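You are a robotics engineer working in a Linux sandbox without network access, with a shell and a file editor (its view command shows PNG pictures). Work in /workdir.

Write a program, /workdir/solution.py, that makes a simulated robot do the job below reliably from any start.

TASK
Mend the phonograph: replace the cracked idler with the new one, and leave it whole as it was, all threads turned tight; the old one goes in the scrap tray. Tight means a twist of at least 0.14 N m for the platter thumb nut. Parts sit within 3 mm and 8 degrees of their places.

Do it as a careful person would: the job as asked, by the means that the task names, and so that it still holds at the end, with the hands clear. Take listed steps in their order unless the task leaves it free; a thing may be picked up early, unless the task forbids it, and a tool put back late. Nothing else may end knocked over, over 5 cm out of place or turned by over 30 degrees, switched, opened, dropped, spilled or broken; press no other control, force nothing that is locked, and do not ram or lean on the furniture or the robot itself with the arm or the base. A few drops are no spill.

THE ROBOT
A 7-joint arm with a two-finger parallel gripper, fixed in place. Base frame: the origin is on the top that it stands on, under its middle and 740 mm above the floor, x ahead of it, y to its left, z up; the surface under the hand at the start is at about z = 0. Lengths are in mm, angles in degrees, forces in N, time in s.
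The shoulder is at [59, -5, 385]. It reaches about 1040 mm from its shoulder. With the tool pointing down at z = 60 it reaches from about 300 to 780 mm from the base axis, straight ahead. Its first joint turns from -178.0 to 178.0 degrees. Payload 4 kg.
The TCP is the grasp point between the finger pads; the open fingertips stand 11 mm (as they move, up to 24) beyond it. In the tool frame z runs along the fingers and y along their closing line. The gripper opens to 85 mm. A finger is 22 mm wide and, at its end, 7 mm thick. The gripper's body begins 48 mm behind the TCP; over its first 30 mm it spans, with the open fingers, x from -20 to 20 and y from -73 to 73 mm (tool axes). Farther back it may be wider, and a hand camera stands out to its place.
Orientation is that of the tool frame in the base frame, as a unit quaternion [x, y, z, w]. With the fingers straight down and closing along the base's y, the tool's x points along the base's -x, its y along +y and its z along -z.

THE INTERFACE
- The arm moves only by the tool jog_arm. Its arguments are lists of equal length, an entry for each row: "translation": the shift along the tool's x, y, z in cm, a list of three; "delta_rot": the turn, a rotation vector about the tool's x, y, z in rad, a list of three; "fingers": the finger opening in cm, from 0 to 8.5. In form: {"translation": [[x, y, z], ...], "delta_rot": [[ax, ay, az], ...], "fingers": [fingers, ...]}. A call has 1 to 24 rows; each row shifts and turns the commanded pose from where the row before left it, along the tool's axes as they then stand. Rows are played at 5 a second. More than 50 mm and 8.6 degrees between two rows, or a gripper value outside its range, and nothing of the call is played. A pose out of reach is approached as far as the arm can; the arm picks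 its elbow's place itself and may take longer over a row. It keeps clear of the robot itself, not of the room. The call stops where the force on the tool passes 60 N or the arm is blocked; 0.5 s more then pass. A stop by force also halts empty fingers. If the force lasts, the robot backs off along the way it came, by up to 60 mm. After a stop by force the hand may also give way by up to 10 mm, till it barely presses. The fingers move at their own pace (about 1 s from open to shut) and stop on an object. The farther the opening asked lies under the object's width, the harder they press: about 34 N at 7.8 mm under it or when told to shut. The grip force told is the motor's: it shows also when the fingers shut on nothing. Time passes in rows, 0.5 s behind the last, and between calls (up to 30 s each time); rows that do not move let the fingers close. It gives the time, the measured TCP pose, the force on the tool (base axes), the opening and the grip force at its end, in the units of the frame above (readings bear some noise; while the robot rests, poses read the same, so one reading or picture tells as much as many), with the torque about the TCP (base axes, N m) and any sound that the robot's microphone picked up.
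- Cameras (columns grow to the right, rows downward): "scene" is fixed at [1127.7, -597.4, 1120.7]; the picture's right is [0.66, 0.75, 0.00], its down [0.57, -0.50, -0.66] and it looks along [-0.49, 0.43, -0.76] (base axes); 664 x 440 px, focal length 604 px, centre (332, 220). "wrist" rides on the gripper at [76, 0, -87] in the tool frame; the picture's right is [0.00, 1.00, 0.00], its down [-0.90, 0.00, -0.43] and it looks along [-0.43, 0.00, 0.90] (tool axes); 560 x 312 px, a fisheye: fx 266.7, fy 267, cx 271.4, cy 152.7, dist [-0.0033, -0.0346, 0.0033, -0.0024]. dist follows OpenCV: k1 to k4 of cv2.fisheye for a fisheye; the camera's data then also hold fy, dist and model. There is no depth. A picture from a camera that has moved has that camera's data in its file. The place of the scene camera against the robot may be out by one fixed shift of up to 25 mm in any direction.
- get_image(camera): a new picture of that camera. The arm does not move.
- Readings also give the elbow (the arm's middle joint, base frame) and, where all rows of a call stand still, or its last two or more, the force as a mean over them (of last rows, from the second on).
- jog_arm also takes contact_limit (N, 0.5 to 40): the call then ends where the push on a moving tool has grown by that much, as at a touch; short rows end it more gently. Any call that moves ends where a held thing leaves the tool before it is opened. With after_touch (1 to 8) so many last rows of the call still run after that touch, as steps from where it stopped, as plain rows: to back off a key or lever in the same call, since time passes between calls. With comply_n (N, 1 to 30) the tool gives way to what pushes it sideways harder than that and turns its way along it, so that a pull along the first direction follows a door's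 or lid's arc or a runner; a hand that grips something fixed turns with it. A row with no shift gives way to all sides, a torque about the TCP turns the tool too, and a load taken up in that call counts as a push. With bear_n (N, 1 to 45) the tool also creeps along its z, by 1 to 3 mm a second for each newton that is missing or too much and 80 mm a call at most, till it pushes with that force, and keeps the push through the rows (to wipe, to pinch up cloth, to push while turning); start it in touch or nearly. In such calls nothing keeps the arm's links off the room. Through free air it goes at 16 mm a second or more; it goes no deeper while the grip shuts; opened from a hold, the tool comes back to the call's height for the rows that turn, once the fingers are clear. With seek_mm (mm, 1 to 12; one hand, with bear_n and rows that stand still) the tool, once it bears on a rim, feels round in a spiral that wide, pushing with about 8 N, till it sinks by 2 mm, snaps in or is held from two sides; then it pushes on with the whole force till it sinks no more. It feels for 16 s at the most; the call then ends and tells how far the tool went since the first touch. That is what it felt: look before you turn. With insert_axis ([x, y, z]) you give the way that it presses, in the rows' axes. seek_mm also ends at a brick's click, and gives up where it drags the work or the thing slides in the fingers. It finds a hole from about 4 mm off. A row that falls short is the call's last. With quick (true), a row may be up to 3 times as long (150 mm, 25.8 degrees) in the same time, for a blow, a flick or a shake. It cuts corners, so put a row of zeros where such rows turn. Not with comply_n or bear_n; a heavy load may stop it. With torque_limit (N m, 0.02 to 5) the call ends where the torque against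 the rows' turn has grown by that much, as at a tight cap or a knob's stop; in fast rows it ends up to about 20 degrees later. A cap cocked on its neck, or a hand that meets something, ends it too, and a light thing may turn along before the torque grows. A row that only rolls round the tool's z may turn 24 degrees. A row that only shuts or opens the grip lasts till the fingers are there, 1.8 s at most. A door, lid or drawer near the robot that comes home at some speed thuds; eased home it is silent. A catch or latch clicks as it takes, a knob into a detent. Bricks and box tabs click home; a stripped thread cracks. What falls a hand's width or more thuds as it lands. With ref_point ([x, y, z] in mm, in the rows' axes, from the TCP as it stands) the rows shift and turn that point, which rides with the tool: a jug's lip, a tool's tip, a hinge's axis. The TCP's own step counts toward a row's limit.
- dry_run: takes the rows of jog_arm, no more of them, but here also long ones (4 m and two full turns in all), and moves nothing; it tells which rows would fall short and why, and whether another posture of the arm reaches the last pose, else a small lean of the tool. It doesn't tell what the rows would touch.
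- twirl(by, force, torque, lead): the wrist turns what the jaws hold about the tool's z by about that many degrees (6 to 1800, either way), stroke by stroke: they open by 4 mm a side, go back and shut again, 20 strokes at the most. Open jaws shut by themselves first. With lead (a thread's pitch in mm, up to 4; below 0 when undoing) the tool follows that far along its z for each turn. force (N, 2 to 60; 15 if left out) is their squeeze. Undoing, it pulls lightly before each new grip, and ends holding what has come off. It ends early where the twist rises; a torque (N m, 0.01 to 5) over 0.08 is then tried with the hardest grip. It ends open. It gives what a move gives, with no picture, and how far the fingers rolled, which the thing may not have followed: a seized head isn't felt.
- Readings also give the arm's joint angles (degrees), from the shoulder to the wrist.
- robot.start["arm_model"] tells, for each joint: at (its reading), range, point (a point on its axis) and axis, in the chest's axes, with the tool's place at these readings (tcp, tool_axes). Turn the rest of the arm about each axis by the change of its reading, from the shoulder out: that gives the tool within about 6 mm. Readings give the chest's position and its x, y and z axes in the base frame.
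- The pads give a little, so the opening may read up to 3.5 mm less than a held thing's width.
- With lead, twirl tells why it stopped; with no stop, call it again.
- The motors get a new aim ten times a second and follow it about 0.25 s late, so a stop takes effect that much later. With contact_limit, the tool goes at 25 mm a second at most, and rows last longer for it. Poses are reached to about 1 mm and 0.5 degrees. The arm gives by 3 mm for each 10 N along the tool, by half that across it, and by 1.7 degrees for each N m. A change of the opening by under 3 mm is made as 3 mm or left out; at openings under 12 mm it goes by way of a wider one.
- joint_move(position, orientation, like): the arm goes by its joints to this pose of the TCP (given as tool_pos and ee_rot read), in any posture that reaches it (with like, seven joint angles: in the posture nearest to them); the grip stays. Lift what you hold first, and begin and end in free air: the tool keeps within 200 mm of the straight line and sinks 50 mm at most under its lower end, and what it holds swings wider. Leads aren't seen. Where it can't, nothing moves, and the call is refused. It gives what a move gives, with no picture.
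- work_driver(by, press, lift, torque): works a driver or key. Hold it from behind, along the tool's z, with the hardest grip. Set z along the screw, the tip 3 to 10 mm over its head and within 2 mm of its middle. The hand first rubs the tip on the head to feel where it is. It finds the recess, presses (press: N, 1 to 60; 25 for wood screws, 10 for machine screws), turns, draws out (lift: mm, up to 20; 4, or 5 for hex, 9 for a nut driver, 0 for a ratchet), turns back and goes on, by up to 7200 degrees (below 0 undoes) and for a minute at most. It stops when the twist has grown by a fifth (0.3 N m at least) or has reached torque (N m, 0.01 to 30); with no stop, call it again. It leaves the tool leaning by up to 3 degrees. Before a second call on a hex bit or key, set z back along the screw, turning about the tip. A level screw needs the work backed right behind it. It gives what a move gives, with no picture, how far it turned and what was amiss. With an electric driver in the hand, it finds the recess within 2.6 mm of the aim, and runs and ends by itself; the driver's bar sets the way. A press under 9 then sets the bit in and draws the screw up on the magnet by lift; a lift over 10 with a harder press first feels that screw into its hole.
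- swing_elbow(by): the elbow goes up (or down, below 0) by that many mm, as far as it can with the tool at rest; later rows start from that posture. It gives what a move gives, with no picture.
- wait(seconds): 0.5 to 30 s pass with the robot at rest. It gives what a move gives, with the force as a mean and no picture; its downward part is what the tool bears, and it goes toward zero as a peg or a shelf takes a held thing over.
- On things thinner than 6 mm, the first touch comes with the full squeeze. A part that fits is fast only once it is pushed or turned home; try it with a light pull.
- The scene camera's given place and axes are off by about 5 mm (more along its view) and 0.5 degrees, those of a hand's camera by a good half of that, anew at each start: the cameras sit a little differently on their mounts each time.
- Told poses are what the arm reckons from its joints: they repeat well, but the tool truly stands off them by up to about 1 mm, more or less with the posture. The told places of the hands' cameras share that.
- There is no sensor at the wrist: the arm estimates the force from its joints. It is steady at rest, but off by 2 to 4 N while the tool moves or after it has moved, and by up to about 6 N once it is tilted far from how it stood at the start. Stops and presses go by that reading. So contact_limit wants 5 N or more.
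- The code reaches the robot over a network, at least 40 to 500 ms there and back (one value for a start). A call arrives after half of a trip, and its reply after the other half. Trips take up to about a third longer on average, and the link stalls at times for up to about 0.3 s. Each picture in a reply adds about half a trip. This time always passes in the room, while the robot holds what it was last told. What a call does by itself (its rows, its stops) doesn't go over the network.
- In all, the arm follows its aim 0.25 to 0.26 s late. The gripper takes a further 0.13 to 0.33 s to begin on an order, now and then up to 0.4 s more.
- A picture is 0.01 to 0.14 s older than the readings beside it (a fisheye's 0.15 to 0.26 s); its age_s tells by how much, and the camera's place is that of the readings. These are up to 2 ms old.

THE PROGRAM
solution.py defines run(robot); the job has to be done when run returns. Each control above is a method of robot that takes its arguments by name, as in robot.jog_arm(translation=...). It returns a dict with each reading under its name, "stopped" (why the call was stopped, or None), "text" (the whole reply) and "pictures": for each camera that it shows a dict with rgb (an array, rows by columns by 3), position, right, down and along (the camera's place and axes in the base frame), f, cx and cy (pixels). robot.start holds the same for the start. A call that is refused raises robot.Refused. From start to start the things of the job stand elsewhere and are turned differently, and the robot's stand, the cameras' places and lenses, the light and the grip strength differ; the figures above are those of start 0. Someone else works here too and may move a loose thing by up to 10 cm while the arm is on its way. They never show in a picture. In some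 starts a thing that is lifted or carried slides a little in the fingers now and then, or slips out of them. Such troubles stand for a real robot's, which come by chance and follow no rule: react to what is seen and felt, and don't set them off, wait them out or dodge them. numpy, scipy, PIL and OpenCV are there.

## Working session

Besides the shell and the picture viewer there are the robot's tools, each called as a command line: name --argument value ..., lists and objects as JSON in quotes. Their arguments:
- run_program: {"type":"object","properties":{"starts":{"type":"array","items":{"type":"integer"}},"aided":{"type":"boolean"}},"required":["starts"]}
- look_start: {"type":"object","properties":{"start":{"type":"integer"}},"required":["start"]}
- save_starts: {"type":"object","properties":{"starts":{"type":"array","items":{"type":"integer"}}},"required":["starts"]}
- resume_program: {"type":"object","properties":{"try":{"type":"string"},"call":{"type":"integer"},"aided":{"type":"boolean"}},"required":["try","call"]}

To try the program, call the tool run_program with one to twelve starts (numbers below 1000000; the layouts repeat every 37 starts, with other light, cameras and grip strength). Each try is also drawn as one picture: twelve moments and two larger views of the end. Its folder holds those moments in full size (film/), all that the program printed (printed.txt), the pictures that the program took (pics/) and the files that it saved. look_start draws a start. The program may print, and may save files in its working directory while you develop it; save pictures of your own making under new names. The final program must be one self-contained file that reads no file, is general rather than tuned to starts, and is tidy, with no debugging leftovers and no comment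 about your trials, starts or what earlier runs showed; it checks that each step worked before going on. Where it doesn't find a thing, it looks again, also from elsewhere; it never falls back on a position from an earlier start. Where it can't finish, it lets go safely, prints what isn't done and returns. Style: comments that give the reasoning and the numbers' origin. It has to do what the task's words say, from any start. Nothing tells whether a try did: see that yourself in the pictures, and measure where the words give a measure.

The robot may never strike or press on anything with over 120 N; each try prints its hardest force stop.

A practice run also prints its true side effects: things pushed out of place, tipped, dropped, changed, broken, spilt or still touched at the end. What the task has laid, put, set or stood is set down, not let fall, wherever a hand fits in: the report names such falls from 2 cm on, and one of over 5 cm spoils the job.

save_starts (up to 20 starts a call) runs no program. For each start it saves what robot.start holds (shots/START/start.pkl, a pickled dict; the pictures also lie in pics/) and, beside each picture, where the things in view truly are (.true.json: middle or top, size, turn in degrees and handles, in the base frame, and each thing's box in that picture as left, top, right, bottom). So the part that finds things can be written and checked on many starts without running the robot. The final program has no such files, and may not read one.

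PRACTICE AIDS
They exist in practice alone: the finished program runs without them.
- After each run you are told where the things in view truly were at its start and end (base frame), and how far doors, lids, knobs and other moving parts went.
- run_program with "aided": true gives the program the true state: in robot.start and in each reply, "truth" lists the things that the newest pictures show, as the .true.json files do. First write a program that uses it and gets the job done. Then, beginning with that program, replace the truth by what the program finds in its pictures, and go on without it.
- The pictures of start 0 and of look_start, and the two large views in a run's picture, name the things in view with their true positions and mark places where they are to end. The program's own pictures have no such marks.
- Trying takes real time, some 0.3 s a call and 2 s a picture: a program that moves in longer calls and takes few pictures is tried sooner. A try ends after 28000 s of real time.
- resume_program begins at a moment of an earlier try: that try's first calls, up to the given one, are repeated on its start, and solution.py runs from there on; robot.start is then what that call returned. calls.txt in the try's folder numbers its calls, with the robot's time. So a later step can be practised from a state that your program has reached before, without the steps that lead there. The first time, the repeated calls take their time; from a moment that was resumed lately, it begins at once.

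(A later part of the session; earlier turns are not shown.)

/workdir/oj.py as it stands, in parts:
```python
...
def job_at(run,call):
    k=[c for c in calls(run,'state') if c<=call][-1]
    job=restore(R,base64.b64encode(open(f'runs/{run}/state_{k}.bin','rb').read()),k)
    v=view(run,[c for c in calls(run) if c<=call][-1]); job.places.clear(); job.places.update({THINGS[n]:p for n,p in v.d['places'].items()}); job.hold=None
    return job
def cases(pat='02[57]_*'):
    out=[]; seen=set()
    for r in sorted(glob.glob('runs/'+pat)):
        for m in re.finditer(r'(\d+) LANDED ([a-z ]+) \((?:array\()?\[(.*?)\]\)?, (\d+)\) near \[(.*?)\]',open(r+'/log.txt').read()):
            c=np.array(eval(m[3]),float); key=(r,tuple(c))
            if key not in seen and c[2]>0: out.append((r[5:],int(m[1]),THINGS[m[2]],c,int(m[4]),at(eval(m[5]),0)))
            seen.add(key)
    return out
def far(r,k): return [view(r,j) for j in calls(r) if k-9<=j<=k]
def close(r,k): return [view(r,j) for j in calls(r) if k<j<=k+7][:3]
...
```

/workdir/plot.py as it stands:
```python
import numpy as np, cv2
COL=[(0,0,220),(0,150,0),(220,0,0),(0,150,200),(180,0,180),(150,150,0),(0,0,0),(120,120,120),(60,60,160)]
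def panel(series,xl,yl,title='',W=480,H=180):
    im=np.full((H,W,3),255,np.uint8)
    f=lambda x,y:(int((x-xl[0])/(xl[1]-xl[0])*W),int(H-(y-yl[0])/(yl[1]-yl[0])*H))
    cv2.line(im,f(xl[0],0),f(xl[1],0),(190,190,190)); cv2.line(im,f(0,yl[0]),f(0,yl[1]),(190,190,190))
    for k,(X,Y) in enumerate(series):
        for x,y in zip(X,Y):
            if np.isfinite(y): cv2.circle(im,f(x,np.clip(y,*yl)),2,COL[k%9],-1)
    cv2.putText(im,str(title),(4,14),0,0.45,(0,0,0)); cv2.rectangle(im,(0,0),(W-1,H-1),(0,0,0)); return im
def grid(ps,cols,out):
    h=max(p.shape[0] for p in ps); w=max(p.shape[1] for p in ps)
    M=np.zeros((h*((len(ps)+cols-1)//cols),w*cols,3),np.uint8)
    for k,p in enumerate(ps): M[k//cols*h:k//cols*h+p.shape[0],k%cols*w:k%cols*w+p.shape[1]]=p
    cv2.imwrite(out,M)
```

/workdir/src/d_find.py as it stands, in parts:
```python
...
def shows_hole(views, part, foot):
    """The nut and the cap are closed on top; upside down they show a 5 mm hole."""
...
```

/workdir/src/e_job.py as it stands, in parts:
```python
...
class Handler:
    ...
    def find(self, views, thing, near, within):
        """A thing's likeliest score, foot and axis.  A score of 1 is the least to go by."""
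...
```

```bash
cd /workdir; sed -n 1,480p src/e_job.py
```

```text
# ------------------------------------------------------- looking and handling

HOVER = 55.0    # from this far back the camera sees a part clear of the fingers
PITCHES = (0, 4, -4, 8, -8, 12, -12, 16, -16, 20, 25, 30, 35, 40, 45)
# The hand as balls (x, y, z in the tool frame; radius): links, camera, wrist.
HAND = ((0, 55, -35, 20), (0, -55, -35, 20), (75, 0, -85, 55), (0, 0, -150, 55))
TAKE, LEAVE = 55, -25   # the pitches between which a part is tipped over
SWEEP = 140.0   # all of these stay within this radius of the tool's axis


def tilt(axis, heading):
    """The pitch at which the fingers lie along an axis, seen across that heading."""
    return -float(np.degrees(np.arctan2(axis[:2] @ unit(heading), axis[2])))


@dataclass
class Hold:
    part: Thing
    pitch: float
    offset: np.ndarray          # the part's foot in the tool frame
    seen: np.ndarray = None     # the same as the camera saw it when the fingers had shut

    @classmethod
    def plan(cls, part, pitch):
        """A leaning finger's lower corner keeps the height of a straight one's end, and
        the tool's axis crosses the part's 4 mm over its top: the pads then cover most."""
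        tilt = np.radians(abs(pitch))
        crossing = part.height + 4
        from_tips = (crossing - part.tips - 11 * np.sin(tilt)) / np.cos(tilt)
        return cls(part, pitch, np.array([0, 0, tip_reach(part.width) - from_tips])
                   - crossing * tool_frame(0, pitch)[2])

    def tcp(self, foot, heading):
        return foot - tool_frame(heading, self.pitch) @ self.offset


class Handler:
    """Finds things, picks them up, carries them and sets them down."""

    def __init__(self, robot):
        self.robot = robot
        self.arm = Arm(robot)
        eye = View(robot.start["pictures"]["wrist"])
        self.eye_place = (eye.told_position - self.arm.pos) @ self.arm.frame
        self.eye_axes = eye.told_axes @ self.arm.frame
        self.mount, self.gains, self.mat_light = np.zeros(6), np.ones(3), None
        self.places = {}        # where each thing's foot was last seen or set
        self.missed = {}        # the same for things that are no longer there
        self.room = None
        self.stations = []      # points from which the hand camera sees the whole table
        self.kept_free = None   # where the platter is to go
        self.stances = {}       # the heading and pitch for each part on its pin
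        self.hold = None
        self.spindle = self.stud = None

    def seat(self, part):
        return at(self.spindle if part in (DECK, PLATTER, NUT) else self.stud, SEAT[part])

    def seated(self, part):
        return part in self.places and self.places[part][2] > Room.LOW

    def lose(self, thing):
        if thing in self.places:
            self.missed[thing] = self.places.pop(thing)

    # ---- looking

    def look(self):
        """A picture of the hand camera.  The hand's pose is taken from the camera's,
        which is read after the arm has settled."""
        view = View(self.robot.get_image(camera="wrist")["pictures"]["wrist"], self.mount, self.gains)
        frame = view.told_axes.T @ self.eye_axes
        view.hand = (view.told_position - frame @ self.eye_place, frame, self.arm.width)
        keep(self, view)  # DEV
        return view

    def look_round(self, point, rolls=(-144, -72, 0, 72, 144)):
        """Pictures at several rolls of the hand: each shows a band along the closing line."""
        arm, views = self.arm, []
        if arm.wrist_roll() * rolls[0] < 0:
            rolls = rolls[::-1]
        for roll in rolls:
            arm.move(point, arm.outward(point) + roll, rest=2)
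            views.append(self.look())
        return views

    def station(self, place, z=380.0):
        """A point over a place, or as near as the arm gets at that height, which clears
        the 265 mm leaflet."""
        arm = self.arm
        reach = np.clip(np.linalg.norm((place - arm.shoulder)[:2]), 340, 600)
        return at(arm.shoulder[:2] + reach * unit(arm.outward(place)), z)

    def best(self, views, thing, near=None, within=1000):
        """Where a thing scores best in these views, or None."""
        near = at(self.arm.shoulder, 0) if near is None else near
        allowed = self.room.on_table if self.room and thing is not DECK and near[2] < 10 else None
        score, foot = max((spot(v, thing, near, within, allowed) for v in views), key=lambda hit: hit[0])
        log("best", thing.name, score, foot)  # DEV
        return foot if score > 0.62 else None

    def find_mark(self, views, part, near, within):
        """The best score for a small part's mark on all that it can rest on, and its foot."""
        room, step = self.room, max(1.5, part.radius / 8)
        heights = room.heights(part)
        free = np.all([room.distance(foot) > (thing.width + part.radius) / 2 for thing, foot in self.places.items()
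                       if thing not in (part, TRAY)], axis=0)
        # Table or tray; mat or plate, whose edge it may overhang; its own seat, where the
        # bare pin looks a little like the cap.
        grounds = [(0, free & room.top & (heights <= room.LOW)),
                   *((z, free & ndimage.binary_dilation(heights == z, iterations=2))
                     for z in (MAT.height, room.PLATE, SEAT[PLATTER] + MAT.height)),
                   (SEAT[part], (room.distance(self.seat(part)) < 20) * (0.3 if part is CAP else 1))]
        hits = [(0, near)]
        for z, ground in grounds:
            feet = grid(near, within, step, z)
            weights = room.read(ground, feet)
            if weights.any():
                scores = part.mark.scores(views, feet, step) * weights
                hits.append((scores.max(), feet.reshape(-1, 3)[scores.argmax()]))
        log("marks", part.name, *[x for hit in hits[1:] for x in hit])  # DEV
        return max(hits, key=lambda hit: hit[0])

    def find(self, views, thing, near, within):
        """A thing's likeliest score, foot and axis.  A score of 1 is the least to go by."""
        if thing is PLATTER:
            pose = fallen_platter(views, near, self.mat_light)
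            if pose and pose[0][2] > 8:
                return 2, *pose
        elif thing.mark:
            score, foot = self.find_mark(views, thing, near, within)
            if score > 1:
                return score, *((foot, UP) if thing in (NUT, CAP) else fallen_idler(views, thing, foot))
        foot = self.best(views, thing, at(near, 0), within)
        return (0 if foot is None else 1 if thing.mark else 2), foot, UP

    def search(self, thing):
        """Look for a thing round its last place, then from the stations.  A part that may
        have fallen is fetched into the open, so that it ends on the table in any case."""
        arm, room = self.arm, self.room
        self.lose(thing)
        points, hits = list(self.stations), []
        if thing in self.missed:
            # From 230 mm up the cap is still 14 pixels wide.
            reach = room.distance(arm.shoulder)
            free = (room.leeway > SWEEP) & (reach > 340) & (reach < 700)
            points.insert(0, at(room.points[free][room.distance(self.missed[thing])[free].argmin()], 230))
        self.rise(max(200 - arm.aim[2], 0))
        self.open(OPEN)
        self.untwist()
        for point in points:
            self.travel(point, arm.outward(point) + arm.wrist_roll())
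            hits.append(self.find(self.look_round(point), thing, point, 1.6 * point[2]))
            if hits[-1][0] > 1.4:
                break
        score, foot, axis = max(hits, key=lambda hit: hit[0])
        log("found", thing.name, score, foot, axis)  # DEV
        if score < 1:
            raise Trouble(f"the {thing.name} is not to be seen")
        if thing.mark or foot[2] > 0:
            self.salvage(thing, foot, axis)
        else:
            self.places[thing] = foot

    def hover(self, part, foot, heading, pitch):
        """Go where the open fingers point at a part, and look."""
        self.open(part.width + 16)
        self.untwist()
        self.travel(Hold.plan(part, pitch).tcp(foot, heading) - HOVER * tool_frame(heading, pitch)[:, 2],
                    heading, pitch)
        return self.look()

    def measure(self, view, thing, near):
        """A thing's place by its rims (None: not there), and whether the view was
        straight enough and the fit good enough to work by it."""
        foot, share = fit_rims(view, thing.rims, near)
        if share < 0.8:
            found = self.best([view], thing, near, 110)
            if found is None:
                return None, False
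            foot, share = fit_rims(view, thing.rims, found)
        log("measure", thing.name, foot, share, "last", near, "tcp", self.arm.pos, self.arm.reply["joint angles"])  # DEV
        return foot, share > 0.55 and np.linalg.norm(foot - near) < 8

    def locate(self, part, pitch=None):
        """Hover over a part on the table and measure its place; returns the stance."""
        for _ in range(5):
            if part not in self.places:
                self.search(part)
            last = self.places[part]
            stance = self.stance(part, last, pitch)
            foot, sure = self.measure(self.hover(part, last, *stance), part, last)
            if foot is None:
                self.search(part)
                continue
            self.places[part] = foot
            if sure:
                return stance
            if np.linalg.norm(foot - last) < 5:
                # It is there, but leans or is partly hidden: fetch it into the open.
                self.salvage(part, foot, UP)
        raise Trouble(f"the {part.name} cannot be made out")

    # ---- planning

    def stance(self, part, foot, pitch=None, headings=None, axis=UP, lean_cost=60):
        """The heading and pitch that reach a part with the most room for the hand.  The
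        pitch counts from the part's axis, which has to lean along the heading."""
        arm, room = self.arm, self.room
        outward = arm.outward(foot)
        span = part.width / 2 + 12
        balls = np.array([(0, y, z, 10) for y in (-span, span) for z in (15, -10)] + list(HAND), float)
        heights = room.heights(part)
        near = (room.distance(foot) < 220) & (heights > foot[2] + part.tips + 2)
        columns = np.r_[np.c_[room.points[near][:, :2], heights[near]], [[0, 0, 0]]]
        options = []
        for heading in outward + np.arange(-135, 136, 15) if headings is None else headings:
            for lean in PITCHES if pitch is None else [pitch]:
                tool_pitch = lean + tilt(axis, heading)
                frame = tool_frame(heading, tool_pitch)
                tcp = foot - frame @ Hold.plan(part, lean).offset
                if all(arm.reaches(tcp + up * UP, heading, tool_pitch) for up in (0, 80)):
                    centres = tcp + balls[:, :3] @ frame.T
                    gaps = centres[:, None] - columns
                    gaps[..., 2] = np.maximum(gaps[..., 2], 0)
                    gaps = np.linalg.norm(gaps, axis=-1).min(1) - balls[:, 3]
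                    # The camera also has to stay off the table.
                    gaps[-2] = min(gaps[-2], centres[-2, 2] - 25)
                    cost = (abs(wrap(heading - outward)) + lean_cost * abs(lean)
                            + 30 * abs(tilt(axis, heading + 90)) + np.sum(np.maximum(20 - gaps, 0) ** 2))
                    options.append((cost, heading, lean))
        if not options:
            raise OutOfReach(f"the {part.name} is out of reach")
        return min(options)[1:]

    def parking(self, part, near, pitches):
        """Bare table near a place, with room for the hand, in reach at these pitches and
        by a way that is wide enough.  Nearer than 340 mm the wrist stands straight."""
        arm, room = self.arm, self.room
        free = ndimage.distance_transform_edt(room.heights(part) == 0) * room.STEP
        reach = room.distance(arm.shoulder)
        cost = (room.distance(near) + 5 * np.maximum(part.radius + 65 - free, 0)
                + 3 * np.maximum(SWEEP + 10 - room.leeway, 0) + 10 * np.maximum(340 - reach, 0))
        # The robot's mast stands behind its shoulder.
        usable = (free > part.radius + 12) & (reach > 275) & (reach < 830) & (room.points[..., 0] > 80)
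        if part is not PLATTER and self.seated(PLATTER):
            cost += 10 * np.maximum(PLATTER.radius + 80 - room.distance(self.kept_free), 0)
        width = min(part.radius + 15, room.read(room.leeway, near))
        for foot in room.points[usable][np.argsort(cost[usable])]:
            poses = [(Hold.plan(part, p).tcp(foot, heading), heading, p)
                     for p in pitches for heading in [arm.outward(foot) + 135 * (p < 0)]]
            if (all(arm.reaches(tcp + up * UP, *rest) for tcp, *rest in poses for up in (0, 130))
                    and room.read(room.leeway, self.route(near[:2], foot[:2])).min() >= width):
                return foot
        raise Trouble(f"there is no room for the {part.name}")

    def turning_place(self, part, near):
        """A place and a heading with room for the hand to swing from TAKE to LEAVE.  It
        swings across the line of reach: along it, the wrist would pass through straight."""
        arm, room = self.arm, self.room
        heights, reach = room.heights(part), room.distance(arm.shoulder)
        feet = room.points[(reach > 380) & (reach < 640) & (heights == 0)]
        azimuths = np.degrees(np.arctan2(*(feet - arm.shoulder).T[1::-1]))
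        headings = azimuths + np.c_[[-120, -90, -60, 60, 90, 120]]
        cost = np.linalg.norm((feet - near)[:, :2], axis=1) + np.zeros_like(headings)
        for pitch in (TAKE, LEAVE):
            for x, y, z, radius in ((0, 0, 15, 35), *HAND, (0, 0, -arm.hand_length, 60)):
                ahead, left, up = tool_frame(0, pitch) @ [x, y, z - tip_reach(part.width)]
                free = ndimage.distance_transform_edt(heights <= max(up - radius, 0)) * room.STEP
                centres = feet[:, :2] + np.moveaxis(ahead * unit(headings) + left * unit(headings + 90), 0, -1)
                cost += 10 * np.maximum(radius + 15 - room.read(free, centres), 0)
        for way, cell in zip(*np.unravel_index(np.argsort(cost, axis=None), cost.shape)):
            if all(arm.reaches(at(feet[cell], z), headings[way, cell], pitch)
                   for z in (20, 100) for pitch in (TAKE, LEAVE)):
                log("turning place", feet[cell], headings[way, cell] - azimuths[cell], cost[way, cell] - np.linalg.norm((feet[cell] - near)[:2]))  # DEV
                return feet[cell], headings[way, cell]
        raise Trouble(f"there is no room to turn the {part.name}")

    def route(self, start, goal, under=None):
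        """A way with one bend: off tall things, within the arm's ring of reach, and
        rather round what is `under` than over it."""
        room, shoulder = self.room, self.arm.shoulder[:2]
        bends = grid((start + goal) / 2, 240, 20, 0).reshape(-1, 1, 3)[..., :2]
        shares = np.linspace(0, 1, 60)[:, None]
        ways = np.concatenate([start + shares * (bends - start), bends + shares * (goal - bends)], 1)
        reach = np.linalg.norm(ways - shoulder, axis=-1)
        ends = reach[0, [0, -1]]
        tight = (np.maximum(SWEEP - room.read(room.leeway, ways), 0) / 20) ** 2
        beyond = np.maximum(min(300, *ends) - reach, 0) + np.maximum(reach - max(680, *ends), 0)
        steps = np.linalg.norm(np.diff(ways, axis=1), axis=-1)
        over = 0 if under is None else room.read(under, ways) / 40
        cost = (steps * (1 + tight + beyond + over)[:, 1:]).sum(1)
        return ways[np.argmin(cost + 0.01 * np.ptp(steps, axis=1))]

    # ---- moving

    def open(self, opening):
        if self.arm.fingers != opening:
            self.arm.set_fingers(opening)

    def travel(self, goal, heading, pitch=0.0):
        """Go to a pose over the table, no higher than what lies on the way demands."""
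        arm, room, hold = self.arm, self.room, self.hold
        path = [goal]
        if np.linalg.norm((goal - arm.aim)[:2]) > 25:
            heights = room.heights(hold and hold.part)
            # A load passes 14 mm over things and bare fingers 25, with 20 mm to spare
            # sideways.  The links and the camera are wider, but ride higher.
            radius, drop = (hold.part.radius, hold.offset[2] + 14) if hold else (45, 50)
            under = room.highest(heights, radius + 20)
            way = self.route(arm.aim[:2], goal[:2], under if hold else None)
            lean = max(np.radians(abs(pitch)), np.linalg.norm(split_frame(arm.aim_frame)[1]))
            need = np.max([room.read(under, way) + drop + 10 * lean,
                           room.read(room.highest(heights, 90), way) + 5 + 50 * lean,
                           room.read(room.highest(heights, SWEEP), way) - 20 + 110 * lean], axis=0)
            if max(arm.aim[2], goal[2]) > room.TALL:
                need[room.read(room.leeway, way) < 85] = room.TALL + 10
            # Rise once and sink once; rows cut corners, so each step is widened by one row.
            need = np.minimum(np.maximum.accumulate(need), np.maximum.accumulate(need[::-1])[::-1])
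            floor = min(arm.aim[2], goal[2]) if hold else np.linspace(arm.aim[2], goal[2], len(way))
            path = [*np.c_[way, np.maximum(need, floor)], goal]
        arm.move(path, heading, pitch, step=15 if hold else 30, rest=2)

    def rise(self, by, **options):
        self.arm.move(self.arm.aim + by * UP, **options)

    def untwist(self):
        """Changing the posture swings the hand wide, so that is done high up."""
        arm = self.arm
        if arm.twisted():
            arm.follow(at(arm.aim, 380))
            arm.unfold(self.station(arm.aim))

    # ---- holding

    def held_foot(self):
        return self.arm.pos + self.arm.frame @ self.hold.offset

    def holds(self, part):
        return abs(self.arm.width - part.width) < 2.5

    def empty(self):
        """Whichever way a part has turned in the fingers, it is 11 mm thick at least."""
        return not 6 < self.arm.width < self.hold.part.width + 6

    def check_hold(self):
        if self.empty():
            raise Trouble(f"the {self.hold.part.name} slipped out of the fingers")

    def seen_in_hand(self):
        view = self.look()
        tcp, frame, _ = view.hand
        foot, share = fit_rims(view, self.hold.part.rims, tcp + frame @ self.hold.offset)
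        return (foot - tcp) @ frame, share

    def check_slide(self):
        """A part that stays put reads the same within 1 mm.  One that has sunk in the
        fingers seems to have come towards the camera by three quarters of that; it is
        still true to its pin.  A tilt spoils the fit, and the part has to be taken afresh."""
        seen, share = self.seen_in_hand()
        shift = (seen - self.hold.seen)[0]
        log("in hand", seen - self.hold.seen, share)  # DEV
        if share < 0.55 or not -1.3 < shift < (1.3 if self.hold.part is PLATTER else 4.5):
            raise Trouble(f"the {self.hold.part.name} slid in the fingers")
        if shift > 1.3:
            self.hold.offset += shift / 0.75 * -self.arm.frame[2]

    def reach_down(self, part, heading, pitch):
        """From the hover, put the open fingers round the part just measured."""
        if not self.arm.follow(Hold.plan(part, pitch).tcp(self.places[part], heading), step=5, contact_limit=8):
            raise Trouble(f"the fingers met something on their way to the {part.name}")

    def close_on(self, part, heading, pitch):
        arm = self.arm
        self.reach_down(part, heading, pitch)
        arm.set_fingers(0)
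        log("grip", part.name, arm.pos, arm.width, arm.force, arm.reply["grip_force"])  # DEV
        if not self.holds(part):
            raise Trouble(f"the fingers missed the {part.name}")
        # Closing centres the part between the pads, or the hand on the part.
        arm.resync()
        self.hold = Hold(part, pitch, arm.frame.T @ (self.places[part] - arm.pos) * [1, 0, 1])
        self.hold.seen = self.seen_in_hand()[0]

    def lift_clear(self):
        """Straight up till the held part is 12 mm over whatever stands beneath it."""
        room, foot = self.room, self.held_foot()
        beneath = room.read(room.highest(room.heights(self.hold.part), self.hold.part.radius + 5), foot)
        self.rise(max(beneath + 12 - foot[2], 5), step=5)
        self.check_hold()

    def carry(self, foot, heading):
        self.travel(self.hold.tcp(foot, heading), heading, self.hold.pitch)
        self.check_hold()

    def lower(self, z, limit=6):
        """Let the held part down till it touches or its foot is at z; returns its height."""
        arm = self.arm
        arm.follow(arm.aim + [0, 0, z - self.held_foot()[2]], step=2.5, contact_limit=limit)
        log("lower", self.hold.part.name, self.held_foot(), arm.force, arm.width, arm.reply["stopped"])  # DEV
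        self.check_hold()
        return self.held_foot()[2]

    def let_go(self, z, spare=16):
        """Leave the held part where it is, resting at height z."""
        part = self.hold.part
        self.places[part] = at(self.held_foot(), z)
        self.hold = None
        self.open(part.width + spare)
        self.rise(HOVER)

    def park(self, *pitches):
        """Set the held part on the table, where it can be taken at these pitches too."""
        part, pitch = self.hold.part, self.hold.pitch
        near, before = self.held_foot(), 0
        for _ in range(3):
            foot = self.parking(part, near, (pitch, *pitches))
            self.carry(foot + [0, 0, 25], self.stance(part, foot, pitch)[0])
            touch = self.lower(-5)
            # An early touch is something in the way, unless it comes at the same
            # height elsewhere: then the part hangs lower in the fingers.
            if touch < 8 or abs(touch - before) < 3:
                return self.let_go(0)
            before = touch
            self.room.block(foot, part.radius)
            self.rise(25)
        raise Trouble(f"no free place takes the {part.name}")

    def pick(self, part, pitch=None):
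        """Pick a part off the table; with `pitch`, so that it is upright at that pitch."""
        try:
            stance = self.locate(part, pitch)
        except OutOfReach:
            if pitch is None:
                raise
            # Too far out for that pitch: take it as the arm can, and set it nearer.
            self.pick(part)
            self.park(pitch)
            stance = self.locate(part, pitch)
        try:
            self.close_on(part, *stance)
        except Trouble:
            self.lose(part)
            raise
        self.rise(25, step=10)
        self.check_hold()

    # ---- fallen parts

    def ease_to(self, tcp):
        """Go to a place that is known to some 3 mm only; at a touch, draw back a little."""
        arm = self.arm
        way = tcp - arm.aim
        if not arm.follow(tcp, step=3, contact_limit=6):
            arm.move(arm.aim - 2.5 * way / np.linalg.norm(way))

    def salvage(self, part, foot, axis):
        """Take a part from where it has fallen and set it on the table.  Beside a wall the
        fingers do well to lean; the platter's place, though, was chosen for one pitch."""
        arm = self.arm
        self.lose(part)
        self.missed[part] = foot
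        try:
            heading, pitch = self.stance(part, foot, self.stances[PLATTER][1] if part is PLATTER else None,
                                         axis=axis, lean_cost=12)
        except OutOfReach:
            heading, pitch = self.stance(part, foot, axis=axis)
        hold, lean = Hold.plan(part, pitch), pitch + tilt(axis, heading)
        frame = tool_frame(heading, lean)
        tcp = foot - frame @ hold.offset
        self.open(part.width + 16)
        self.travel(tcp - HOVER * frame[:, 2], heading, lean)
        self.look()  # DEV
        self.ease_to(tcp)
        arm.set_fingers(0)
        log("salvage", part.name, foot, axis, heading - arm.outward(foot), pitch, lean, "short", (tcp - arm.pos) @ frame[:, 2], arm.width)  # DEV
        arm.resync()
        self.hold = hold
```

```bash
cd /workdir; sed -n 481,950p src/e_job.py
```

```text
        self.check_hold()
        self.lift_clear()
        arm.move(arm.aim, heading, pitch)
        self.stow()

    def stow(self):
        """Set down a part that is held anyhow; the nut and the cap with their holes down."""
        arm, part = self.arm, self.hold.part
        if part not in (NUT, CAP):
            return self.park()
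        foot, heading = self.turning_place(part, self.held_foot())
        # A part that lay on its side is now held by its ends or across them.  Either way
        # it is put down with its axis along the heading.
        across = heading - 90 * np.sign(wrap(heading - arm.outward(foot)))
        self.carry(foot + 25 * UP, across if arm.width < part.width - 3 else heading)
        self.lower(-5)
        self.let_go(0)
        for _ in range(4):
            self.travel(at(foot, 130), arm.outward(foot))
            views = self.look_round(arm.aim, (-110, 0, 110))
            self.lose(part)
            score, foot, _ = self.find(views, part, foot, 60)
            if score < 1:
                break
            # Closing across the heading, the fingers measure its height if it lies.
            self.ease_to(self.over(part, foot, across))
            arm.set_fingers(0)
            lying = arm.width < part.width - 3
            log("probe", score, foot, arm.width)  # DEV
            self.open(part.width + 12)
            self.rise(HOVER)
            if lying:
                self.tip_over(part, foot, heading, [part.radius])
            elif shows_hole(views, part, foot):
                self.tip_over(part, foot, heading, [part.height / 2, part.radius])
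            else:
                self.places[part] = foot
                return
        raise Trouble(f"the {part.name} does not come to stand upright")

    def over(self, part, foot, heading):
        tcp = Hold.plan(part, 0).tcp(foot, heading)
        self.open(part.width + 16)
        self.travel(tcp + 30 * UP, heading)
        return tcp

    def tip_over(self, part, foot, heading, middles):
        """Turn a part over by quarters, for each of which its middle's height is given.
        The fingers' lower corners take it and swing it by 80 degrees; it falls the last
        10.  While they swing back, the open fingers keep it from rolling away."""
        arm = self.arm
        take, leave, tip = tool_frame(heading, TAKE), tool_frame(heading, LEAVE), tip_reach(part.width)
        start = foot + 1.5 * UP - take @ [-11, 0, tip]
        arm.move(start + 45 * UP, heading, TAKE)
        for middle in middles:
            arm.move(start + 5 * UP, heading, TAKE)
            self.ease_to(start)
            arm.set_fingers(0)
            log("tip over", arm.pos - start, arm.width, arm.reply["joint angles"])  # DEV
            self.hold = Hold(part, TAKE, take.T @ (foot - start))
            self.check_hold()
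            end = at(foot - leave @ take.T @ (foot + middle * UP - start), 1.5 - leave[2] @ [11, 0, tip])
            self.rise(10)
            arm.move(end + 10 * UP, heading, LEAVE)
            self.ease_to(end)
            log("tipped", arm.pos - end, arm.width, arm.reply["joint angles"])  # DEV
            self.hold = None
            self.open(part.width + 12)
            self.rise(4)
        self.rise(HOVER)



# -------------------------------------------------------------------- the job

STROKE = 280.0  # degrees of the nut for each grip; the last joint has 350
THREAD = 6.0    # the nut runs six turns of 1 mm from where its thread catches
TIGHT = 0.14    # N m, from the task


class Job(Handler):
    """The steps of the repair."""

    def survey(self):
        """Find the phonograph, calibrate the hand camera on it, and map the table."""
        arm = self.arm
        self.room = None
        deck = self.best([View(self.robot.start["pictures"]["scene"])], DECK)
        arm.move(at(arm.pos, max(arm.pos[2], 380)))
        arm.unfold(self.station(arm.pos if deck is None else deck))
        if deck is None:
            deck = self.best(self.look_round(arm.aim), DECK)
        if deck is None:
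            raise Trouble("the phonograph is not to be seen")
        over = self.station(deck)
        views = self.look_round(over)
        deck = self.best(views, DECK, deck, 200)
        if deck is None:
            raise Trouble("the phonograph is not to be seen from above")
        mat = mat_colour(views, deck)
        self.gains, self.mat_light = self.gains * (mat.mean() - 5) / (mat - 5), lightness(mat)
        self.mount, deck, _ = calibrate(views, deck)
        close = (self.look_round(at(deck, 230), (-120, 0, 120))
                 + self.look_round(at(deck, 170), (-90, 0, 90)))
        self.mount, self.spindle, share = calibrate(views + close, deck)
        log("calibrated", self.mount[:3], np.degrees(self.mount[3:]), self.spindle, share, self.gains)  # DEV
        if share < 0.7:
            raise Trouble("the platter's outline does not fit")
        for view in views:
            view.gains = self.gains
        for thing in (DECK, PLATTER, NUT):
            self.places[thing] = self.seat(thing)

        # The table runs on beyond what this station shows: look again from its other end.
        room = Room(views, self.places)
        reach = room.distance(arm.shoulder)
        ends = (650, 900) if room.read(reach, self.spindle) < 500 else (200, 450)
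        other = self.station(room.points[(room.fixed == 0) & (reach > ends[0]) & (reach < ends[1])].mean(0))
        arm.move(at(arm.aim, 310))
        views += self.look_round(other)
        self.stations = [over, other]
        for thing in (TRAY, NEW_IDLER):
            foot = self.best(views, thing)
            if foot is not None:
                self.places[thing] = foot
            self.room = Room(views, self.places)
        dump_room(self)  # DEV
        self.stances[NUT] = arm.outward(self.spindle), 0
        self.plan_platter()

    def plan_platter(self):
        """The platter is hardest to find room for; held at a pitch it goes farther out."""
        for pitch in (0, 4, 8, 12, 16):
            try:
                self.kept_free = self.parking(PLATTER, self.seat(PLATTER), [pitch])
                self.stances[PLATTER] = self.stance(PLATTER, self.seat(PLATTER), pitch)
                return
            except Trouble:
                continue
        raise Trouble("there is no room for the platter")

    # ---- parts on their pins

    def sight_seat(self, part):
        """Hover over a part's seat and measure its pin anew on the wheel that is on it."""
        wheel = DECK if part in (PLATTER, NUT) else OLD_IDLER if self.seated(OLD_IDLER) else NEW_IDLER
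        near = self.seat(wheel)
        for _ in range(3):
            foot, sure = self.measure(self.hover(part, at(near, SEAT[part]), *self.stances[part]), wheel, near)
            if sure:
                setattr(self, "spindle" if wheel is DECK else "stud", foot[:2])
                return
            near = near if foot is None else foot
        raise Trouble(f"the seat of the {part.name} cannot be made out")

    def strain(self, way, done):
        """Pull (1) or push (-1) along a pin till `done` or 48 N.  The arm bends aside
        under such a load, by 0.15 mm for each newton; up to 3 mm of that are taken out
        step by step.  Far out the arm is soft, and may need 30 mm of lead."""
        arm = self.arm
        rest, z, aside = arm.force, arm.pos[2], np.zeros(2)
        for _ in range(30):
            load = arm.force - rest
            if abs(load[2]) > 48:
                break
            shift = np.clip(aside + 0.15 * load[:2], -3, 3) - aside
            aside += shift
            arm.follow(arm.aim + at(shift, 1.5 * way))
            log("strain", arm.pos, arm.force, arm.width)  # DEV
            if done(arm.pos[2] - z):
                return True
        return False

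    def feel_top(self, xy, z, heading, pitch):
        """Touch a top expected at z with the shut fingertips; returns its height."""
        arm = self.arm
        self.open(0)
        tips = tip_reach(0) * tool_frame(heading, pitch)[:, 2]
        arm.move(at(xy, z + 12) - tips, heading, pitch, rest=1)
        arm.follow(arm.aim - [0, 0, 17], step=2, contact_limit=6)
        log("top", arm.pos + tips, arm.force, arm.reply["stopped"])  # DEV
        return (arm.pos + tips)[2]

    def take_off(self, part):
        """Take a part off its pin."""
        self.sight_seat(part)
        self.places[part] = self.seat(part)
        if part is NUT:
            self.unscrew()
        else:
            self.close_on(part, *self.stances[part])
        if part is CAP and not self.strain(1, lambda moved: moved > 3):
            raise Trouble("the cap does not come off")
        self.lift_clear()

    def put_on(self, part, rest, play, roll=0):
        """Fetch a part and slide it over its pin till its foot is `rest` over the seat."""
        arm = self.arm
        if self.seated(part):
            self.clear_away(part)
        heading, pitch = self.stances[part]
        heading += roll
        self.pick(part, pitch)
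        seat = self.seat(part)
        self.carry(seat + [0, 0, ON_TOP[part] + 8], heading)
        # The bare steel cap does not stand out against the idler; its snap tells later.
        if part is not CAP:
            self.check_slide()
        mark("fit " + part.name, self)  # DEV
        arm.move(self.hold.tcp(seat + [0, 0, ON_TOP[part] + 5], heading), rest=1)
        goal = seat[2] + rest
        # Where it stops short, circle with about 5 N on it, wider each time.
        for radius in (0.7, 1.4, 2.2, 3.0, None):
            z = self.lower(goal - 3, 8)
            if z < goal + play:
                return
            if radius:
                circle = [at(seat[:2] + radius * unit(a), z - 1.7) for a in range(0, 405, 45)]
                arm.follow([self.hold.tcp(p, heading) for p in circle], step=0.6)
        raise Trouble(f"the {part.name} does not go on")

    # ---- the thumb nut

    def stroke(self, turn, height):
        """Take the nut afresh at that height over its seat and turn it by that many
        degrees, anticlockwise if positive."""
        arm = self.arm
        self.open(NUT.width + 10)
        arm.roll_to(-turn / 2)
        heading = arm.outward(self.spindle) - turn / 2
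        arm.move(Hold.plan(NUT, 0).tcp(self.seat(NUT) + [0, 0, height], heading), heading)
        arm.set_fingers(0)
        if not self.holds(NUT):
            raise Trouble("the fingers missed the thumb nut")
        arm.roll_to(turn / 2)
        log("stroke", arm.pos, arm.force, arm.twist, arm.width, arm.reply["grip_force"], arm.reply["time_s"])  # DEV

    def comes_away(self):
        """Try the nut with a light pull.  The arm's own give is under 3 mm at that."""
        arm = self.arm
        low, before = arm.aim, arm.pos[2]
        arm.follow(low + [0, 0, 12], step=1.5, contact_limit=7)
        if arm.pos[2] - before > 7:
            return True
        arm.move(low)
        return False

    def unscrew(self):
        self.reach_down(NUT, *self.stances[NUT])
        for count in range(1, 15):
            self.stroke(STROKE, min(count * STROKE / 360, THREAD))
            if self.comes_away():
                self.hold = Hold.plan(NUT, 0)
                return
        raise Trouble("the thumb nut does not come off")

    def twist_held(self):
        """The twist that the nut stands while the fingers slip round it.  The reading
        ripples by 0.15 N m every 23 degrees of roll, so it is averaged over two ripples
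        and set against the same rolls with open fingers."""
        arm, means = self.arm, []
        for opening in (NUT.width + 10, 0):
            self.open(NUT.width + 10)
            arm.roll_to(28)
            self.open(opening)
            readings = []
            for roll in np.linspace(23, -19.2, 12):
                arm.roll_to(roll)
                readings.append(arm.twist)
            means.append(np.mean(readings))
            log("twists", np.array(readings))  # DEV
        log("twist held", means[1] - means[0])  # DEV
        return means[1] - means[0]

    # ---- the steps; each may be begun again after a trouble

    def clear_away(self, part):
        if self.seated(part):
            self.take_off(part)
            self.park()
        self.locate(part)

    def find_stud(self):
        point = at(self.spindle, 200)
        self.travel(point, self.arm.outward(point))
        foot = self.best(self.look_round(point, (-45, 45)), OLD_IDLER, at(self.spindle, SEAT[OLD_IDLER]), 85)
        if foot is None:
            raise Trouble("the cracked idler is not to be seen")
        self.stud = foot[:2]
        self.places[OLD_IDLER], self.places[CAP] = self.seat(OLD_IDLER), self.seat(CAP)
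        # The fingers close across the line to the spindle, clear of it and of the motor's shaft.
        inward = bearing(self.spindle - self.stud) + 10
        stance = self.stance(OLD_IDLER, foot, headings=(inward, inward + 180))
        self.stances.update(dict.fromkeys((OLD_IDLER, NEW_IDLER, CAP), stance))
        log("stud", self.stud, stance)  # DEV

    def scrapped(self):
        """Its middle can lie 25 to 43 mm from the tray's, by the direction."""
        return (TRAY in self.places and OLD_IDLER in self.places
                and np.linalg.norm((self.places[OLD_IDLER] - self.places[TRAY])[:2]) < 45)

    def scrap_old_idler(self):
        if TRAY not in self.places:
            self.search(TRAY)
        if self.scrapped():
            return
        if self.seated(OLD_IDLER):
            self.take_off(OLD_IDLER)
        else:
            self.pick(OLD_IDLER)
        for _ in range(3):
            tray = self.places[TRAY]
            heading, pitch = self.stance(OLD_IDLER, at(tray, 4))
            # A lean of 16 degrees leaves the idler's middle 6 mm to settle.
            if abs(pitch - self.hold.pitch) > 16:
                self.park(pitch)
                self.pick(OLD_IDLER, pitch)
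            self.hold.pitch = pitch
            # From a little way back the held idler does not hide the tray.
            self.carry(at(tray[:2] - 35 * unit(heading), 50), heading)
            self.places[TRAY] = self.sight_tray()
            if np.linalg.norm(self.places[TRAY] - tray) < 20:
                break
        self.carry(at(self.places[TRAY], 32), heading)
        # The tray's floor is 4 mm over the table, its rim 22.
        if not 1.5 < self.lower(-2) < 16:
            raise Trouble("the cracked idler does not meet the tray's floor")
        self.let_go(0, spare=9)
        self.rise(50, rest=2)
        self.places[TRAY] = self.sight_tray()
        if not self.scrapped():
            raise Trouble("the cracked idler is not in the tray")

    def sight_tray(self):
        foot = self.best([self.look()], TRAY, self.places[TRAY], 130)
        if foot is None:
            self.lose(TRAY)
            raise Trouble("the scrap tray has gone from its place")
        return foot

    def fit_new_idler(self):
        # Off centre it hangs 11 mm high, far more than it can have slid unseen.
        self.put_on(NEW_IDLER, rest=0, play=5)
        self.let_go(SEAT[NEW_IDLER])
        stud = self.stud
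        self.sight_seat(NEW_IDLER)
        # Seen at a slant, an idler that sits high seems shifted by half its height.
        if np.linalg.norm(self.stud - stud) > 3:
            self.stud = stud
            raise Trouble("the new idler is not down on its stud")

    def fit_cap(self):
        arm = self.arm
        self.put_on(CAP, rest=1.5, play=3)
        self.let_go(SEAT[CAP])
        # The fingertips press it home: the pads alone hold only some 20 N along them.
        top = SEAT[CAP] + CAP.height
        self.feel_top(self.stud, top, *self.stances[CAP])
        over = arm.aim + [0, 0, 6]
        snapped = self.strain(-1, lambda moved: "snap" in arm.reply["text"])
        arm.move(over)
        home = self.feel_top(self.stud, top, *self.stances[CAP])
        self.rise(HOVER)
        self.look()  # DEV
        if not snapped or home > top + 3:
            raise Trouble("the cap does not snap home")

    def fit_platter(self):
        # Off centre it jams 14 mm high or more.
        self.put_on(PLATTER, rest=0, play=7)
        self.let_go(SEAT[PLATTER])
        self.sight_seat(NUT)

    def start_nut(self):
        arm = self.arm
        self.put_on(NUT, rest=THREAD + 0.5, play=2.5, roll=STROKE / 2 - 5)
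        self.rise(-1)
        arm.roll_to(-STROKE / 2)
        if self.comes_away():
            raise Trouble("the thumb nut's thread does not catch")
        self.places[NUT], self.hold = self.seat(NUT), None
        self.open(NUT.width + 10)

    def tighten_nut(self):
        """Run the nut down till the fingers slip on it, at about 0.25 N m."""
        arm = self.arm
        height = THREAD - STROKE / 360
        for _ in range(12):
            height -= STROKE / 360
            self.stroke(-STROKE, max(height, 0))
            if height < 0 and self.twist_held() > TIGHT:
                break
        else:
            raise Trouble("the thumb nut does not get tight")
        self.open(NUT.width + 10)
        self.rise(25)
        top = SEAT[NUT] + NUT.height
        felt = self.feel_top(self.spindle, top, split_frame(arm.frame)[0], 0)
        self.rise(HOVER)
        if felt > top + 2:
            raise Trouble("the thumb nut is tight before it is down")

    # ---- troubles

    def free_hand(self):
        """After a trouble: set down what is still held, or find what was lost."""
        arm, hold = self.arm, self.hold
        arm.resync()
        if hold and not self.empty():
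            self.lift_clear()
            return self.stow()
        if hold:
            self.places[hold.part], self.hold = self.held_foot(), None
        self.open(min(arm.width + 16, OPEN))
        self.rise(np.clip(200 - arm.aim[2], 0, HOVER))
        if hold:
            self.search(hold.part)

    def perform(self, step):
        for attempt in range(7):
            try:
                if attempt:
                    self.free_hand()
                step()
                return True
            except Trouble as trouble:
                print("Trouble:", trouble)
                log("TROUBLE", trouble); mark("trouble", self); self.look()  # DEV
        return False

    def withdraw(self):
        """Leave the hand empty, open and well over everything.  A part that cannot be
        parked is let down where it is."""
        for attempt in range(3):
            try:
                if self.hold and not self.empty():
                    if attempt:
                        self.let_go(self.lower(-5))
                    else:
                        self.free_hand()
                self.open(min(self.arm.width + 16, OPEN))
                self.rise(np.clip(250 - self.arm.aim[2], 0, 120))
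                return self.open(OPEN)
            except Trouble as trouble:
                print("Trouble:", trouble)


def run(robot):
    job = Job(robot)
    steps = [("look over the table", job.survey),
             ("take off the thumb nut", lambda: job.clear_away(NUT)),
             ("take off the platter", lambda: job.clear_away(PLATTER)),
             ("find the cracked idler", job.find_stud),
             ("take off the cap", lambda: job.clear_away(CAP)),
             ("scrap the cracked idler", job.scrap_old_idler),
             ("fit the new idler", job.fit_new_idler),
             ("fit the cap", job.fit_cap),
             ("fit the platter", job.fit_platter),
             ("start the thumb nut", job.start_nut),
             ("tighten the thumb nut", job.tighten_nut)]
    while steps:
        mark(steps[0][0], job)  # DEV
        if not job.perform(steps[0][1]):
            break
        steps.pop(0)
    job.withdraw()
    job.look()  # DEV
    print("Not done: " + ", ".join(name for name, _ in steps) if steps else "The phonograph is mended.")
```

```bash
cd /workdir; cat src/z_dev.py build.py drops.py ff4.py oj.py ed.py lg.sh
```

```text
import pickle, time, traceback, warnings
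warnings.simplefilter("ignore")
CALLS = [0]; TRUTH = [None]; JOB = [None]; HOOK = [None]
class Spy:
    def __init__(self, robot): self.r = robot; self.start = robot.start; self.Refused = robot.Refused
    def __getattr__(self, name):
        def call(**kw):
            return HOOK[0](real, name, kw) if HOOK[0] else real(**kw)
        def real(**kw):
            CALLS[0] += 1
            reply = getattr(self.r, name)(**kw)
            t = reply.get("text", "")
            if "tool_pos" in reply:
                with open("trace.txt", "a") as o: o.write(f"{CALLS[0]} {name} t={reply['time_s']} p={reply['tool_pos']} j={reply['joint angles']} e={reply['elbow']} f={reply['wrist_force']} m={reply['moment']} w={reply['grip_width']} g={reply['grip_force']} {reply['stopped'] or ''}\n")
            if "heard" in t: log("HEARD", name, t[t.index("heard"):][:40].replace("\n", " "))
            if reply.get("stopped") and "contact_limit" not in kw and name != "twirl": log("STOPPED", name, reply["stopped"])
            TRUTH[:] = [reply.get("truth")]
            if CALLS[0] > 1100: raise RuntimeError("too many calls")
            if name == "get_image" and "truth" in reply:
                log("   truth", [(x["name"].split()[-2:], x.get("centre", x.get("top")), x.get("tilt")) for x in reply["truth"] if "deck" not in x["name"] and "leaflet" not in x["name"]])
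            return reply
        return call
def log(*a):
    f = lambda x: str(np.round(np.asarray(x, float), 2).tolist()) if isinstance(x, (np.ndarray, float, np.floating)) else str(x)
    with open("log.txt", "a") as o: o.write(f"{CALLS[0]:3d} " + " ".join(map(f, a)) + "\n")
def mark(name, job):
    JOB[:] = [job]
    log("==", name, "t=", job.arm.reply["time_s"])
    d = {k: v for k, v in job.__dict__.items() if k not in ("robot", "arm", "room", "places", "hold", "stances", "missed")}
    d["stances"] = {t.name: p for t, p in job.stances.items()}; d["leeway"] = job.room and job.room.leeway.astype(np.int16); d["yaw"] = job.room and job.room.yaw
    d["places"] = {t.name: p for t, p in job.places.items()}
    d["hold"] = job.hold and (job.hold.part.name, job.hold.pitch, job.hold.offset, job.hold.seen)
    d["fixed"] = job.room and job.room.fixed.astype(np.int16); d["top"] = job.room and job.room.top
    d["arm"] = {k: v for k, v in job.arm.__dict__.items() if k not in ("robot", "reply")}
    d["arm"]["reply"] = {k: v for k, v in job.arm.reply.items() if k != "pictures"}
    import zlib
    open(f"state_{CALLS[0]}.bin", "wb").write(zlib.compress(pickle.dumps(d)))
def restore(robot, blob, calls):
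    import zlib, base64
    d = pickle.loads(zlib.decompress(base64.b64decode(blob))); CALLS[0] = calls
    T = {t.name: t for t in globals().values() if isinstance(t, Thing)}
    job = Job.__new__(Job); job.__dict__.update(d); job.robot = robot
    job.arm = Arm.__new__(Arm); job.arm.__dict__.update(d["arm"]); job.arm.robot = robot
    job.places = {T[n]: p for n, p in d["places"].items()}
    job.missed = {}; JOB[:] = [job]
    job.stances = {T[n]: p for n, p in d["stances"].items()}
    job.hold = d["hold"] and Hold(T[d["hold"][0]], *d["hold"][1:])
    job.room = Room.__new__(Room); job.room.places = job.places; job.room.fixed = d["fixed"].astype(float); job.room.top = d.get("top", job.room.fixed < 100)
    job.room.leeway = d["leeway"].astype(float); job.room.yaw = d["yaw"]
    job.room.points = grid((400, 0), 900, Room.STEP, 0)
    return job
def keep(job, view):
    open(f"view_{CALLS[0]}.bin", "wb").write(pickle.dumps(dict(pic={k: (cv2.imencode(".png", np.asarray(v, np.uint8))[1].tobytes() if k == "rgb" else v) for k, v in view.lens.items()}, mount=job.mount, gains=job.gains, hand=view.hand, truth=TRUTH[0], hold=job.hold and (job.hold.part.name, job.hold.pitch, job.hold.offset), places={t.name: p for t, p in job.places.items()})))
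def dump_room(job):
    H = job.room.heights(); cv2.imwrite("room.png", cv2.applyColorMap((np.sqrt(H / 300) * 255).astype(np.uint8), cv2.COLORMAP_JET)[::-1, ::-1])
_run = run
def run(robot):
    try: _run(Spy(robot))
    except Exception: log(traceback.format_exc()); print("EXC", traceback.format_exc()[-300:])
import sys,re,base64
# build.py final | dev [extra python text] | resume run call file
src=''.join(open(f'src/{n}.py').read() for n in ('a_head','b_arm','c_view','d_find','e_job'))
mode=sys.argv[1]
if mode=='final':
    src=''.join(l for l in src.splitlines(True) if not l.rstrip().endswith('# DEV'))
else:
    src+=open('src/z_dev.py').read()
    if mode=='dev': src+='\n'+'\n'.join(sys.argv[2:])+'\n'
    else:
        blob=base64.b64encode(open(f'runs/{sys.argv[2]}/state_{sys.argv[3]}.bin','rb').read()).decode()
        src+='\n'+open(sys.argv[4]).read()+f'\ndef _run(robot): experiment(restore(robot,"{blob}",{sys.argv[3]}))\n'
open('solution.py','w').write(src); compile(src,'solution.py','exec')
# dev only: lets parts fall at random rows of a carry, to exercise the recovery
RNG = [None]; DROPS = {}
def drop_hook(real, name, kw):
    job = JOB[0]
    if name == "jog_arm" and job and job.hold and "contact_limit" not in kw and kw["fingers"][0] == 0:
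        if RNG[0] is None: RNG[0] = np.random.default_rng(int(abs(job.spindle[0]) * 1000) + SEED)
        part = job.hold.part; steps = np.linalg.norm(kw["translation"], axis=1)
        hits = np.flatnonzero((RNG[0].random(len(steps)) < HAZARD) & (steps > 0.3))
        if len(hits) and DROPS.get(part, 0) < MAXDROPS and job.holds(part):
            DROPS[part] = DROPS.get(part, 0) + 1; k = hits[0]
            cut = {key: list(v[:k + 3]) for key, v in kw.items()}
            cut["fingers"] = [0] * k + [part.width / 10 + 0.8] * (len(cut["fingers"]) - k)
            real(**cut)
            reply = real(translation=[[0, 0, 0]] * 3, delta_rot=[[0, 0, 0]] * 3, fingers=[part.width / 10 + 0.8] * 3)
            reply["stopped"] = "DROPPED"; log("DROPPED", part.name, reply["tool_pos"]); return reply
    return real(**kw)
HOOK[0] = drop_hook
from oj import *
import time
for r,k,part,c,t,near in cases():
    if part.name not in sys.argv[1:]: continue
    job=job_at(r,k); job.places.pop(part,None); vs=far(r,k)
    if job.stud is None and part not in (NUT,PLATTER): job.stud=job.places[OLD_IDLER][:2]
    t0=time.time(); s,f,a=job.find(vs,part,at(vs[0].hand[0],230),368); dt=time.time()-t0
    if f is None: print(r[9:],k,part.name,int(c[2]),t,'NONE'); continue
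    e=f+a*part.height/2-c; h=''
    if part in (NUT,CAP):
        L=[]; log=lambda *a: L.append(a[1]); shows_hole(vs,part,f)
        cl=close(r,k) if r[:3]=='027' else []
        if len(cl)==3: shows_hole(cl,part,job.find(cl,part,f,60)[1])
        log=lambda *a:None; h=np.round(L,2)
    print(r[9:].ljust(2),k,part.name[:3],'%3d %3d'%(c[2],t),'%.1f'%s,np.round(e).astype(int),'tilt %d'%np.degrees(np.arccos(a[2])),h,'%.0fs'%dt,'!!' if np.abs(e).max()>5 else '',flush=True)
# offline job rebuilt from a saved state
import sys,glob,json,warnings,os,re,pickle,zlib,base64; warnings.simplefilter('ignore')
exec(''.join(open(f'src/{n}.py').read() for n in ('a_head','b_arm','c_view','d_find','e_job','z_dev')))
from plot import grid as mont
def log(*a): pass
THINGS={t.name:t for t in list(globals().values()) if isinstance(t,Thing)}
def view(run,call):
    d=pickle.load(open(f'runs/{run}/view_{call}.bin','rb')); p=d['pic']; p['rgb']=cv2.imdecode(np.frombuffer(p['rgb'],np.uint8),1)
    v=View(p,d['mount'],d['gains'],d['hand']); v.d=d; return v
def calls(run,kind='view'): return sorted(int(f.split('_')[-1][:-4]) for f in glob.glob(f'runs/{run}/{kind}_*.bin'))
class R: start=None
def job_at(run,call):
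    k=[c for c in calls(run,'state') if c<=call][-1]
    job=restore(R,base64.b64encode(open(f'runs/{run}/state_{k}.bin','rb').read()),k)
    v=view(run,[c for c in calls(run) if c<=call][-1]); job.places.clear(); job.places.update({THINGS[n]:p for n,p in v.d['places'].items()}); job.hold=None
    return job
def cases(pat='02[57]_*'):
    out=[]; seen=set()
    for r in sorted(glob.glob('runs/'+pat)):
        for m in re.finditer(r'(\d+) LANDED ([a-z ]+) \((?:array\()?\[(.*?)\]\)?, (\d+)\) near \[(.*?)\]',open(r+'/log.txt').read()):
            c=np.array(eval(m[3]),float); key=(r,tuple(c))
            if key not in seen and c[2]>0: out.append((r[5:],int(m[1]),THINGS[m[2]],c,int(m[4]),at(eval(m[5]),0)))
            seen.add(key)
    return out
def far(r,k): return [view(r,j) for j in calls(r) if k-9<=j<=k]
def close(r,k): return [view(r,j) for j in calls(r) if k<j<=k+7][:3]
def ortho(v,c,half,res,z): return np.nan_to_num(v.colours(grid(c,half,res,z))).clip(0,255).astype(np.uint8)[::-1,::-1,::-1].copy()
A='src/a_head.py';B='src/b_arm.py';C='src/c_view.py';D='src/d_find.py';J='src/e_job.py'
def sub(f,a,b):
    s=open(f).read(); assert s.count(a)==1,(f,a,s.count(a)); open(f,'w').write(s.replace(a,b))
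def between(f,a,b,new):
    s=open(f).read(); assert s.count(a)==1,(a,s.count(a)); i=s.index(a); k=s.index(b,i+1); open(f,'w').write(s[:i]+new+s[k:])
#!/bin/bash
# lg.sh run [from] [to]
grep -v truth runs/$1/log.txt | sed 's/stopped in row \([0-9]*\): \(.\{0,40\}\).*/STOP\1 \2/' | awk -v a=${2:-0} -v b=${3:-9999} '($1+0)>=a && ($1+0)<=b' | cut -c1-${W:-170}
```

```bash
cd /workdir; cat > ff5.py <<'EOF'
import oj
from oj import *
import time
for r,k,part,c,t,near in cases():
    if part not in (NUT,CAP): continue
    job=job_at(r,k); job.places.pop(part,None); vs=far(r,k)
    if job.stud is None and part not in (NUT,PLATTER): job.stud=job.places[OLD_IDLER][:2]
    s,f,a=job.find(vs,part,at(vs[0].hand[0],230),368)
    if f is None: continue
    L=[]; oj.log=lambda *a: L.append(a[1]) if a[0]=='hole' else None
    shows_hole(vs,part,f)
    cl=close(r,k) if r[:3]=='027' else []
    if len(cl)==3: shows_hole(cl,part,job.find(cl,part,f,60)[1])
    oj.log=lambda *a:None
    print(r[:3],r[9:].ljust(2),k,part.name[:3],'%3d %3d'%(c[2],t),'%.1f'%s,np.round(L,2),flush=True)
EOF
python ff5.py > /tmp/c.txt; sort -k4,4 -k6,6n /tmp/c.txt | paste - - 
```

```text
025 20 180 cap   6   0 1.0 [0.]	025 36 150 cap  82   0 5.9 [0.01]
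027 1  203 cap  64   0 2.0 [-0. -0.]	027 1  242 cap  64   0 2.6 [-0. -0.]
027 10 229 cap  64   0 4.0 [-0.]	027 10 261 cap  64   0 4.1 [-0. -0.]
027 13 205 cap  64   0 6.5 [ 0. -0.]	027 13 245 cap  64   0 7.3 [-0.  0.]
027 17 209 cap  64   0 4.0 [0. 0.]	027 20 204 cap  64   0 3.4 [0. 0.]
027 20 245 cap  64   0 1.3 [ 0. -0.]	027 20 284 cap   6   0 4.4 [0. 0.]
027 21 196 cap  64   0 4.7 [-0.01 -0.  ]	027 21 236 cap  64   0 4.9 [0. 0.]
027 24 202 cap  64   0 4.2 [-0.]	027 24 236 cap  64   0 1.5 [0. 0.]
027 24 274 cap   6   0 3.9 [0. 0.]	027 26 202 cap  64   0 4.5 [-0. -0.]
027 26 242 cap  64   0 4.3 [-0.   -0.01]	027 26 280 cap   6   0 8.1 [ 0. -0.]
027 28 204 cap  64   0 3.2 [-0. -0.]	027 28 243 cap  64   0 2.9 [-0.  0.]
027 30 200 cap  64   0 3.6 [-0.  0.]	027 30 239 cap  64   0 5.6 [0.]
027 30 271 cap   6   0 6.2 [-0.   -0.01]	027 33 197 cap  64   0 2.0 [-0. -0.]
027 33 237 cap  64   0 3.7 [-0.]	027 33 270 cap   6   0 4.9 [-0.   -0.02]
025 7  153 cap   6 180 7.9 [0.69]	027 1  282 cap   6 180 5.8 [0.74 1.1 ]
027 10 301 cap   6 180 5.9 [0.88 0.81]	027 13 284 cap   6 180 6.7 [0.84 1.38]
027 21 275 cap   6 180 5.3 [0.83 1.07]	027 28 283 cap   6 180 3.1 [0.65 1.06]
025 14 114 thu   9   0 3.4 [-0.04]	025 15 114 thu   9   0 4.2 [-0.01]
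025 20 114 thu 104   0 2.5 [-0.01]	025 28 163 thu   9   0 4.9 [0.03]
027 10 124 thu 103   0 3.2 [0.02 0.03]	027 21 124 thu   9   0 5.7 [0.04]
027 30 123 thu  67   0 2.4 [-0.05  0.02]	025 28 115 thu 103   1 3.0 [0.12]
025 28 138 thu 103   1 2.8 [0.3]	027 28 124 thu 102   1 1.6 [0.   0.04]
027 3  123 thu 102   1 4.7 [-0.02]	027 1  124 thu  66 165 3.2 [1.21 1.43]
027 13 124 thu  67 180 5.7 [1.31 1.3 ]	027 17 131 thu  67 180 2.6 [1.21 1.37]
027 20 124 thu  67 180 2.9 [1.04 1.35]	027 24 124 thu  67 180 3.5 [1.18 1.23]
027 26 124 thu  67 180 3.0 [1.23 1.21]	027 33 124 thu  67 180 4.3 [1.38]
```

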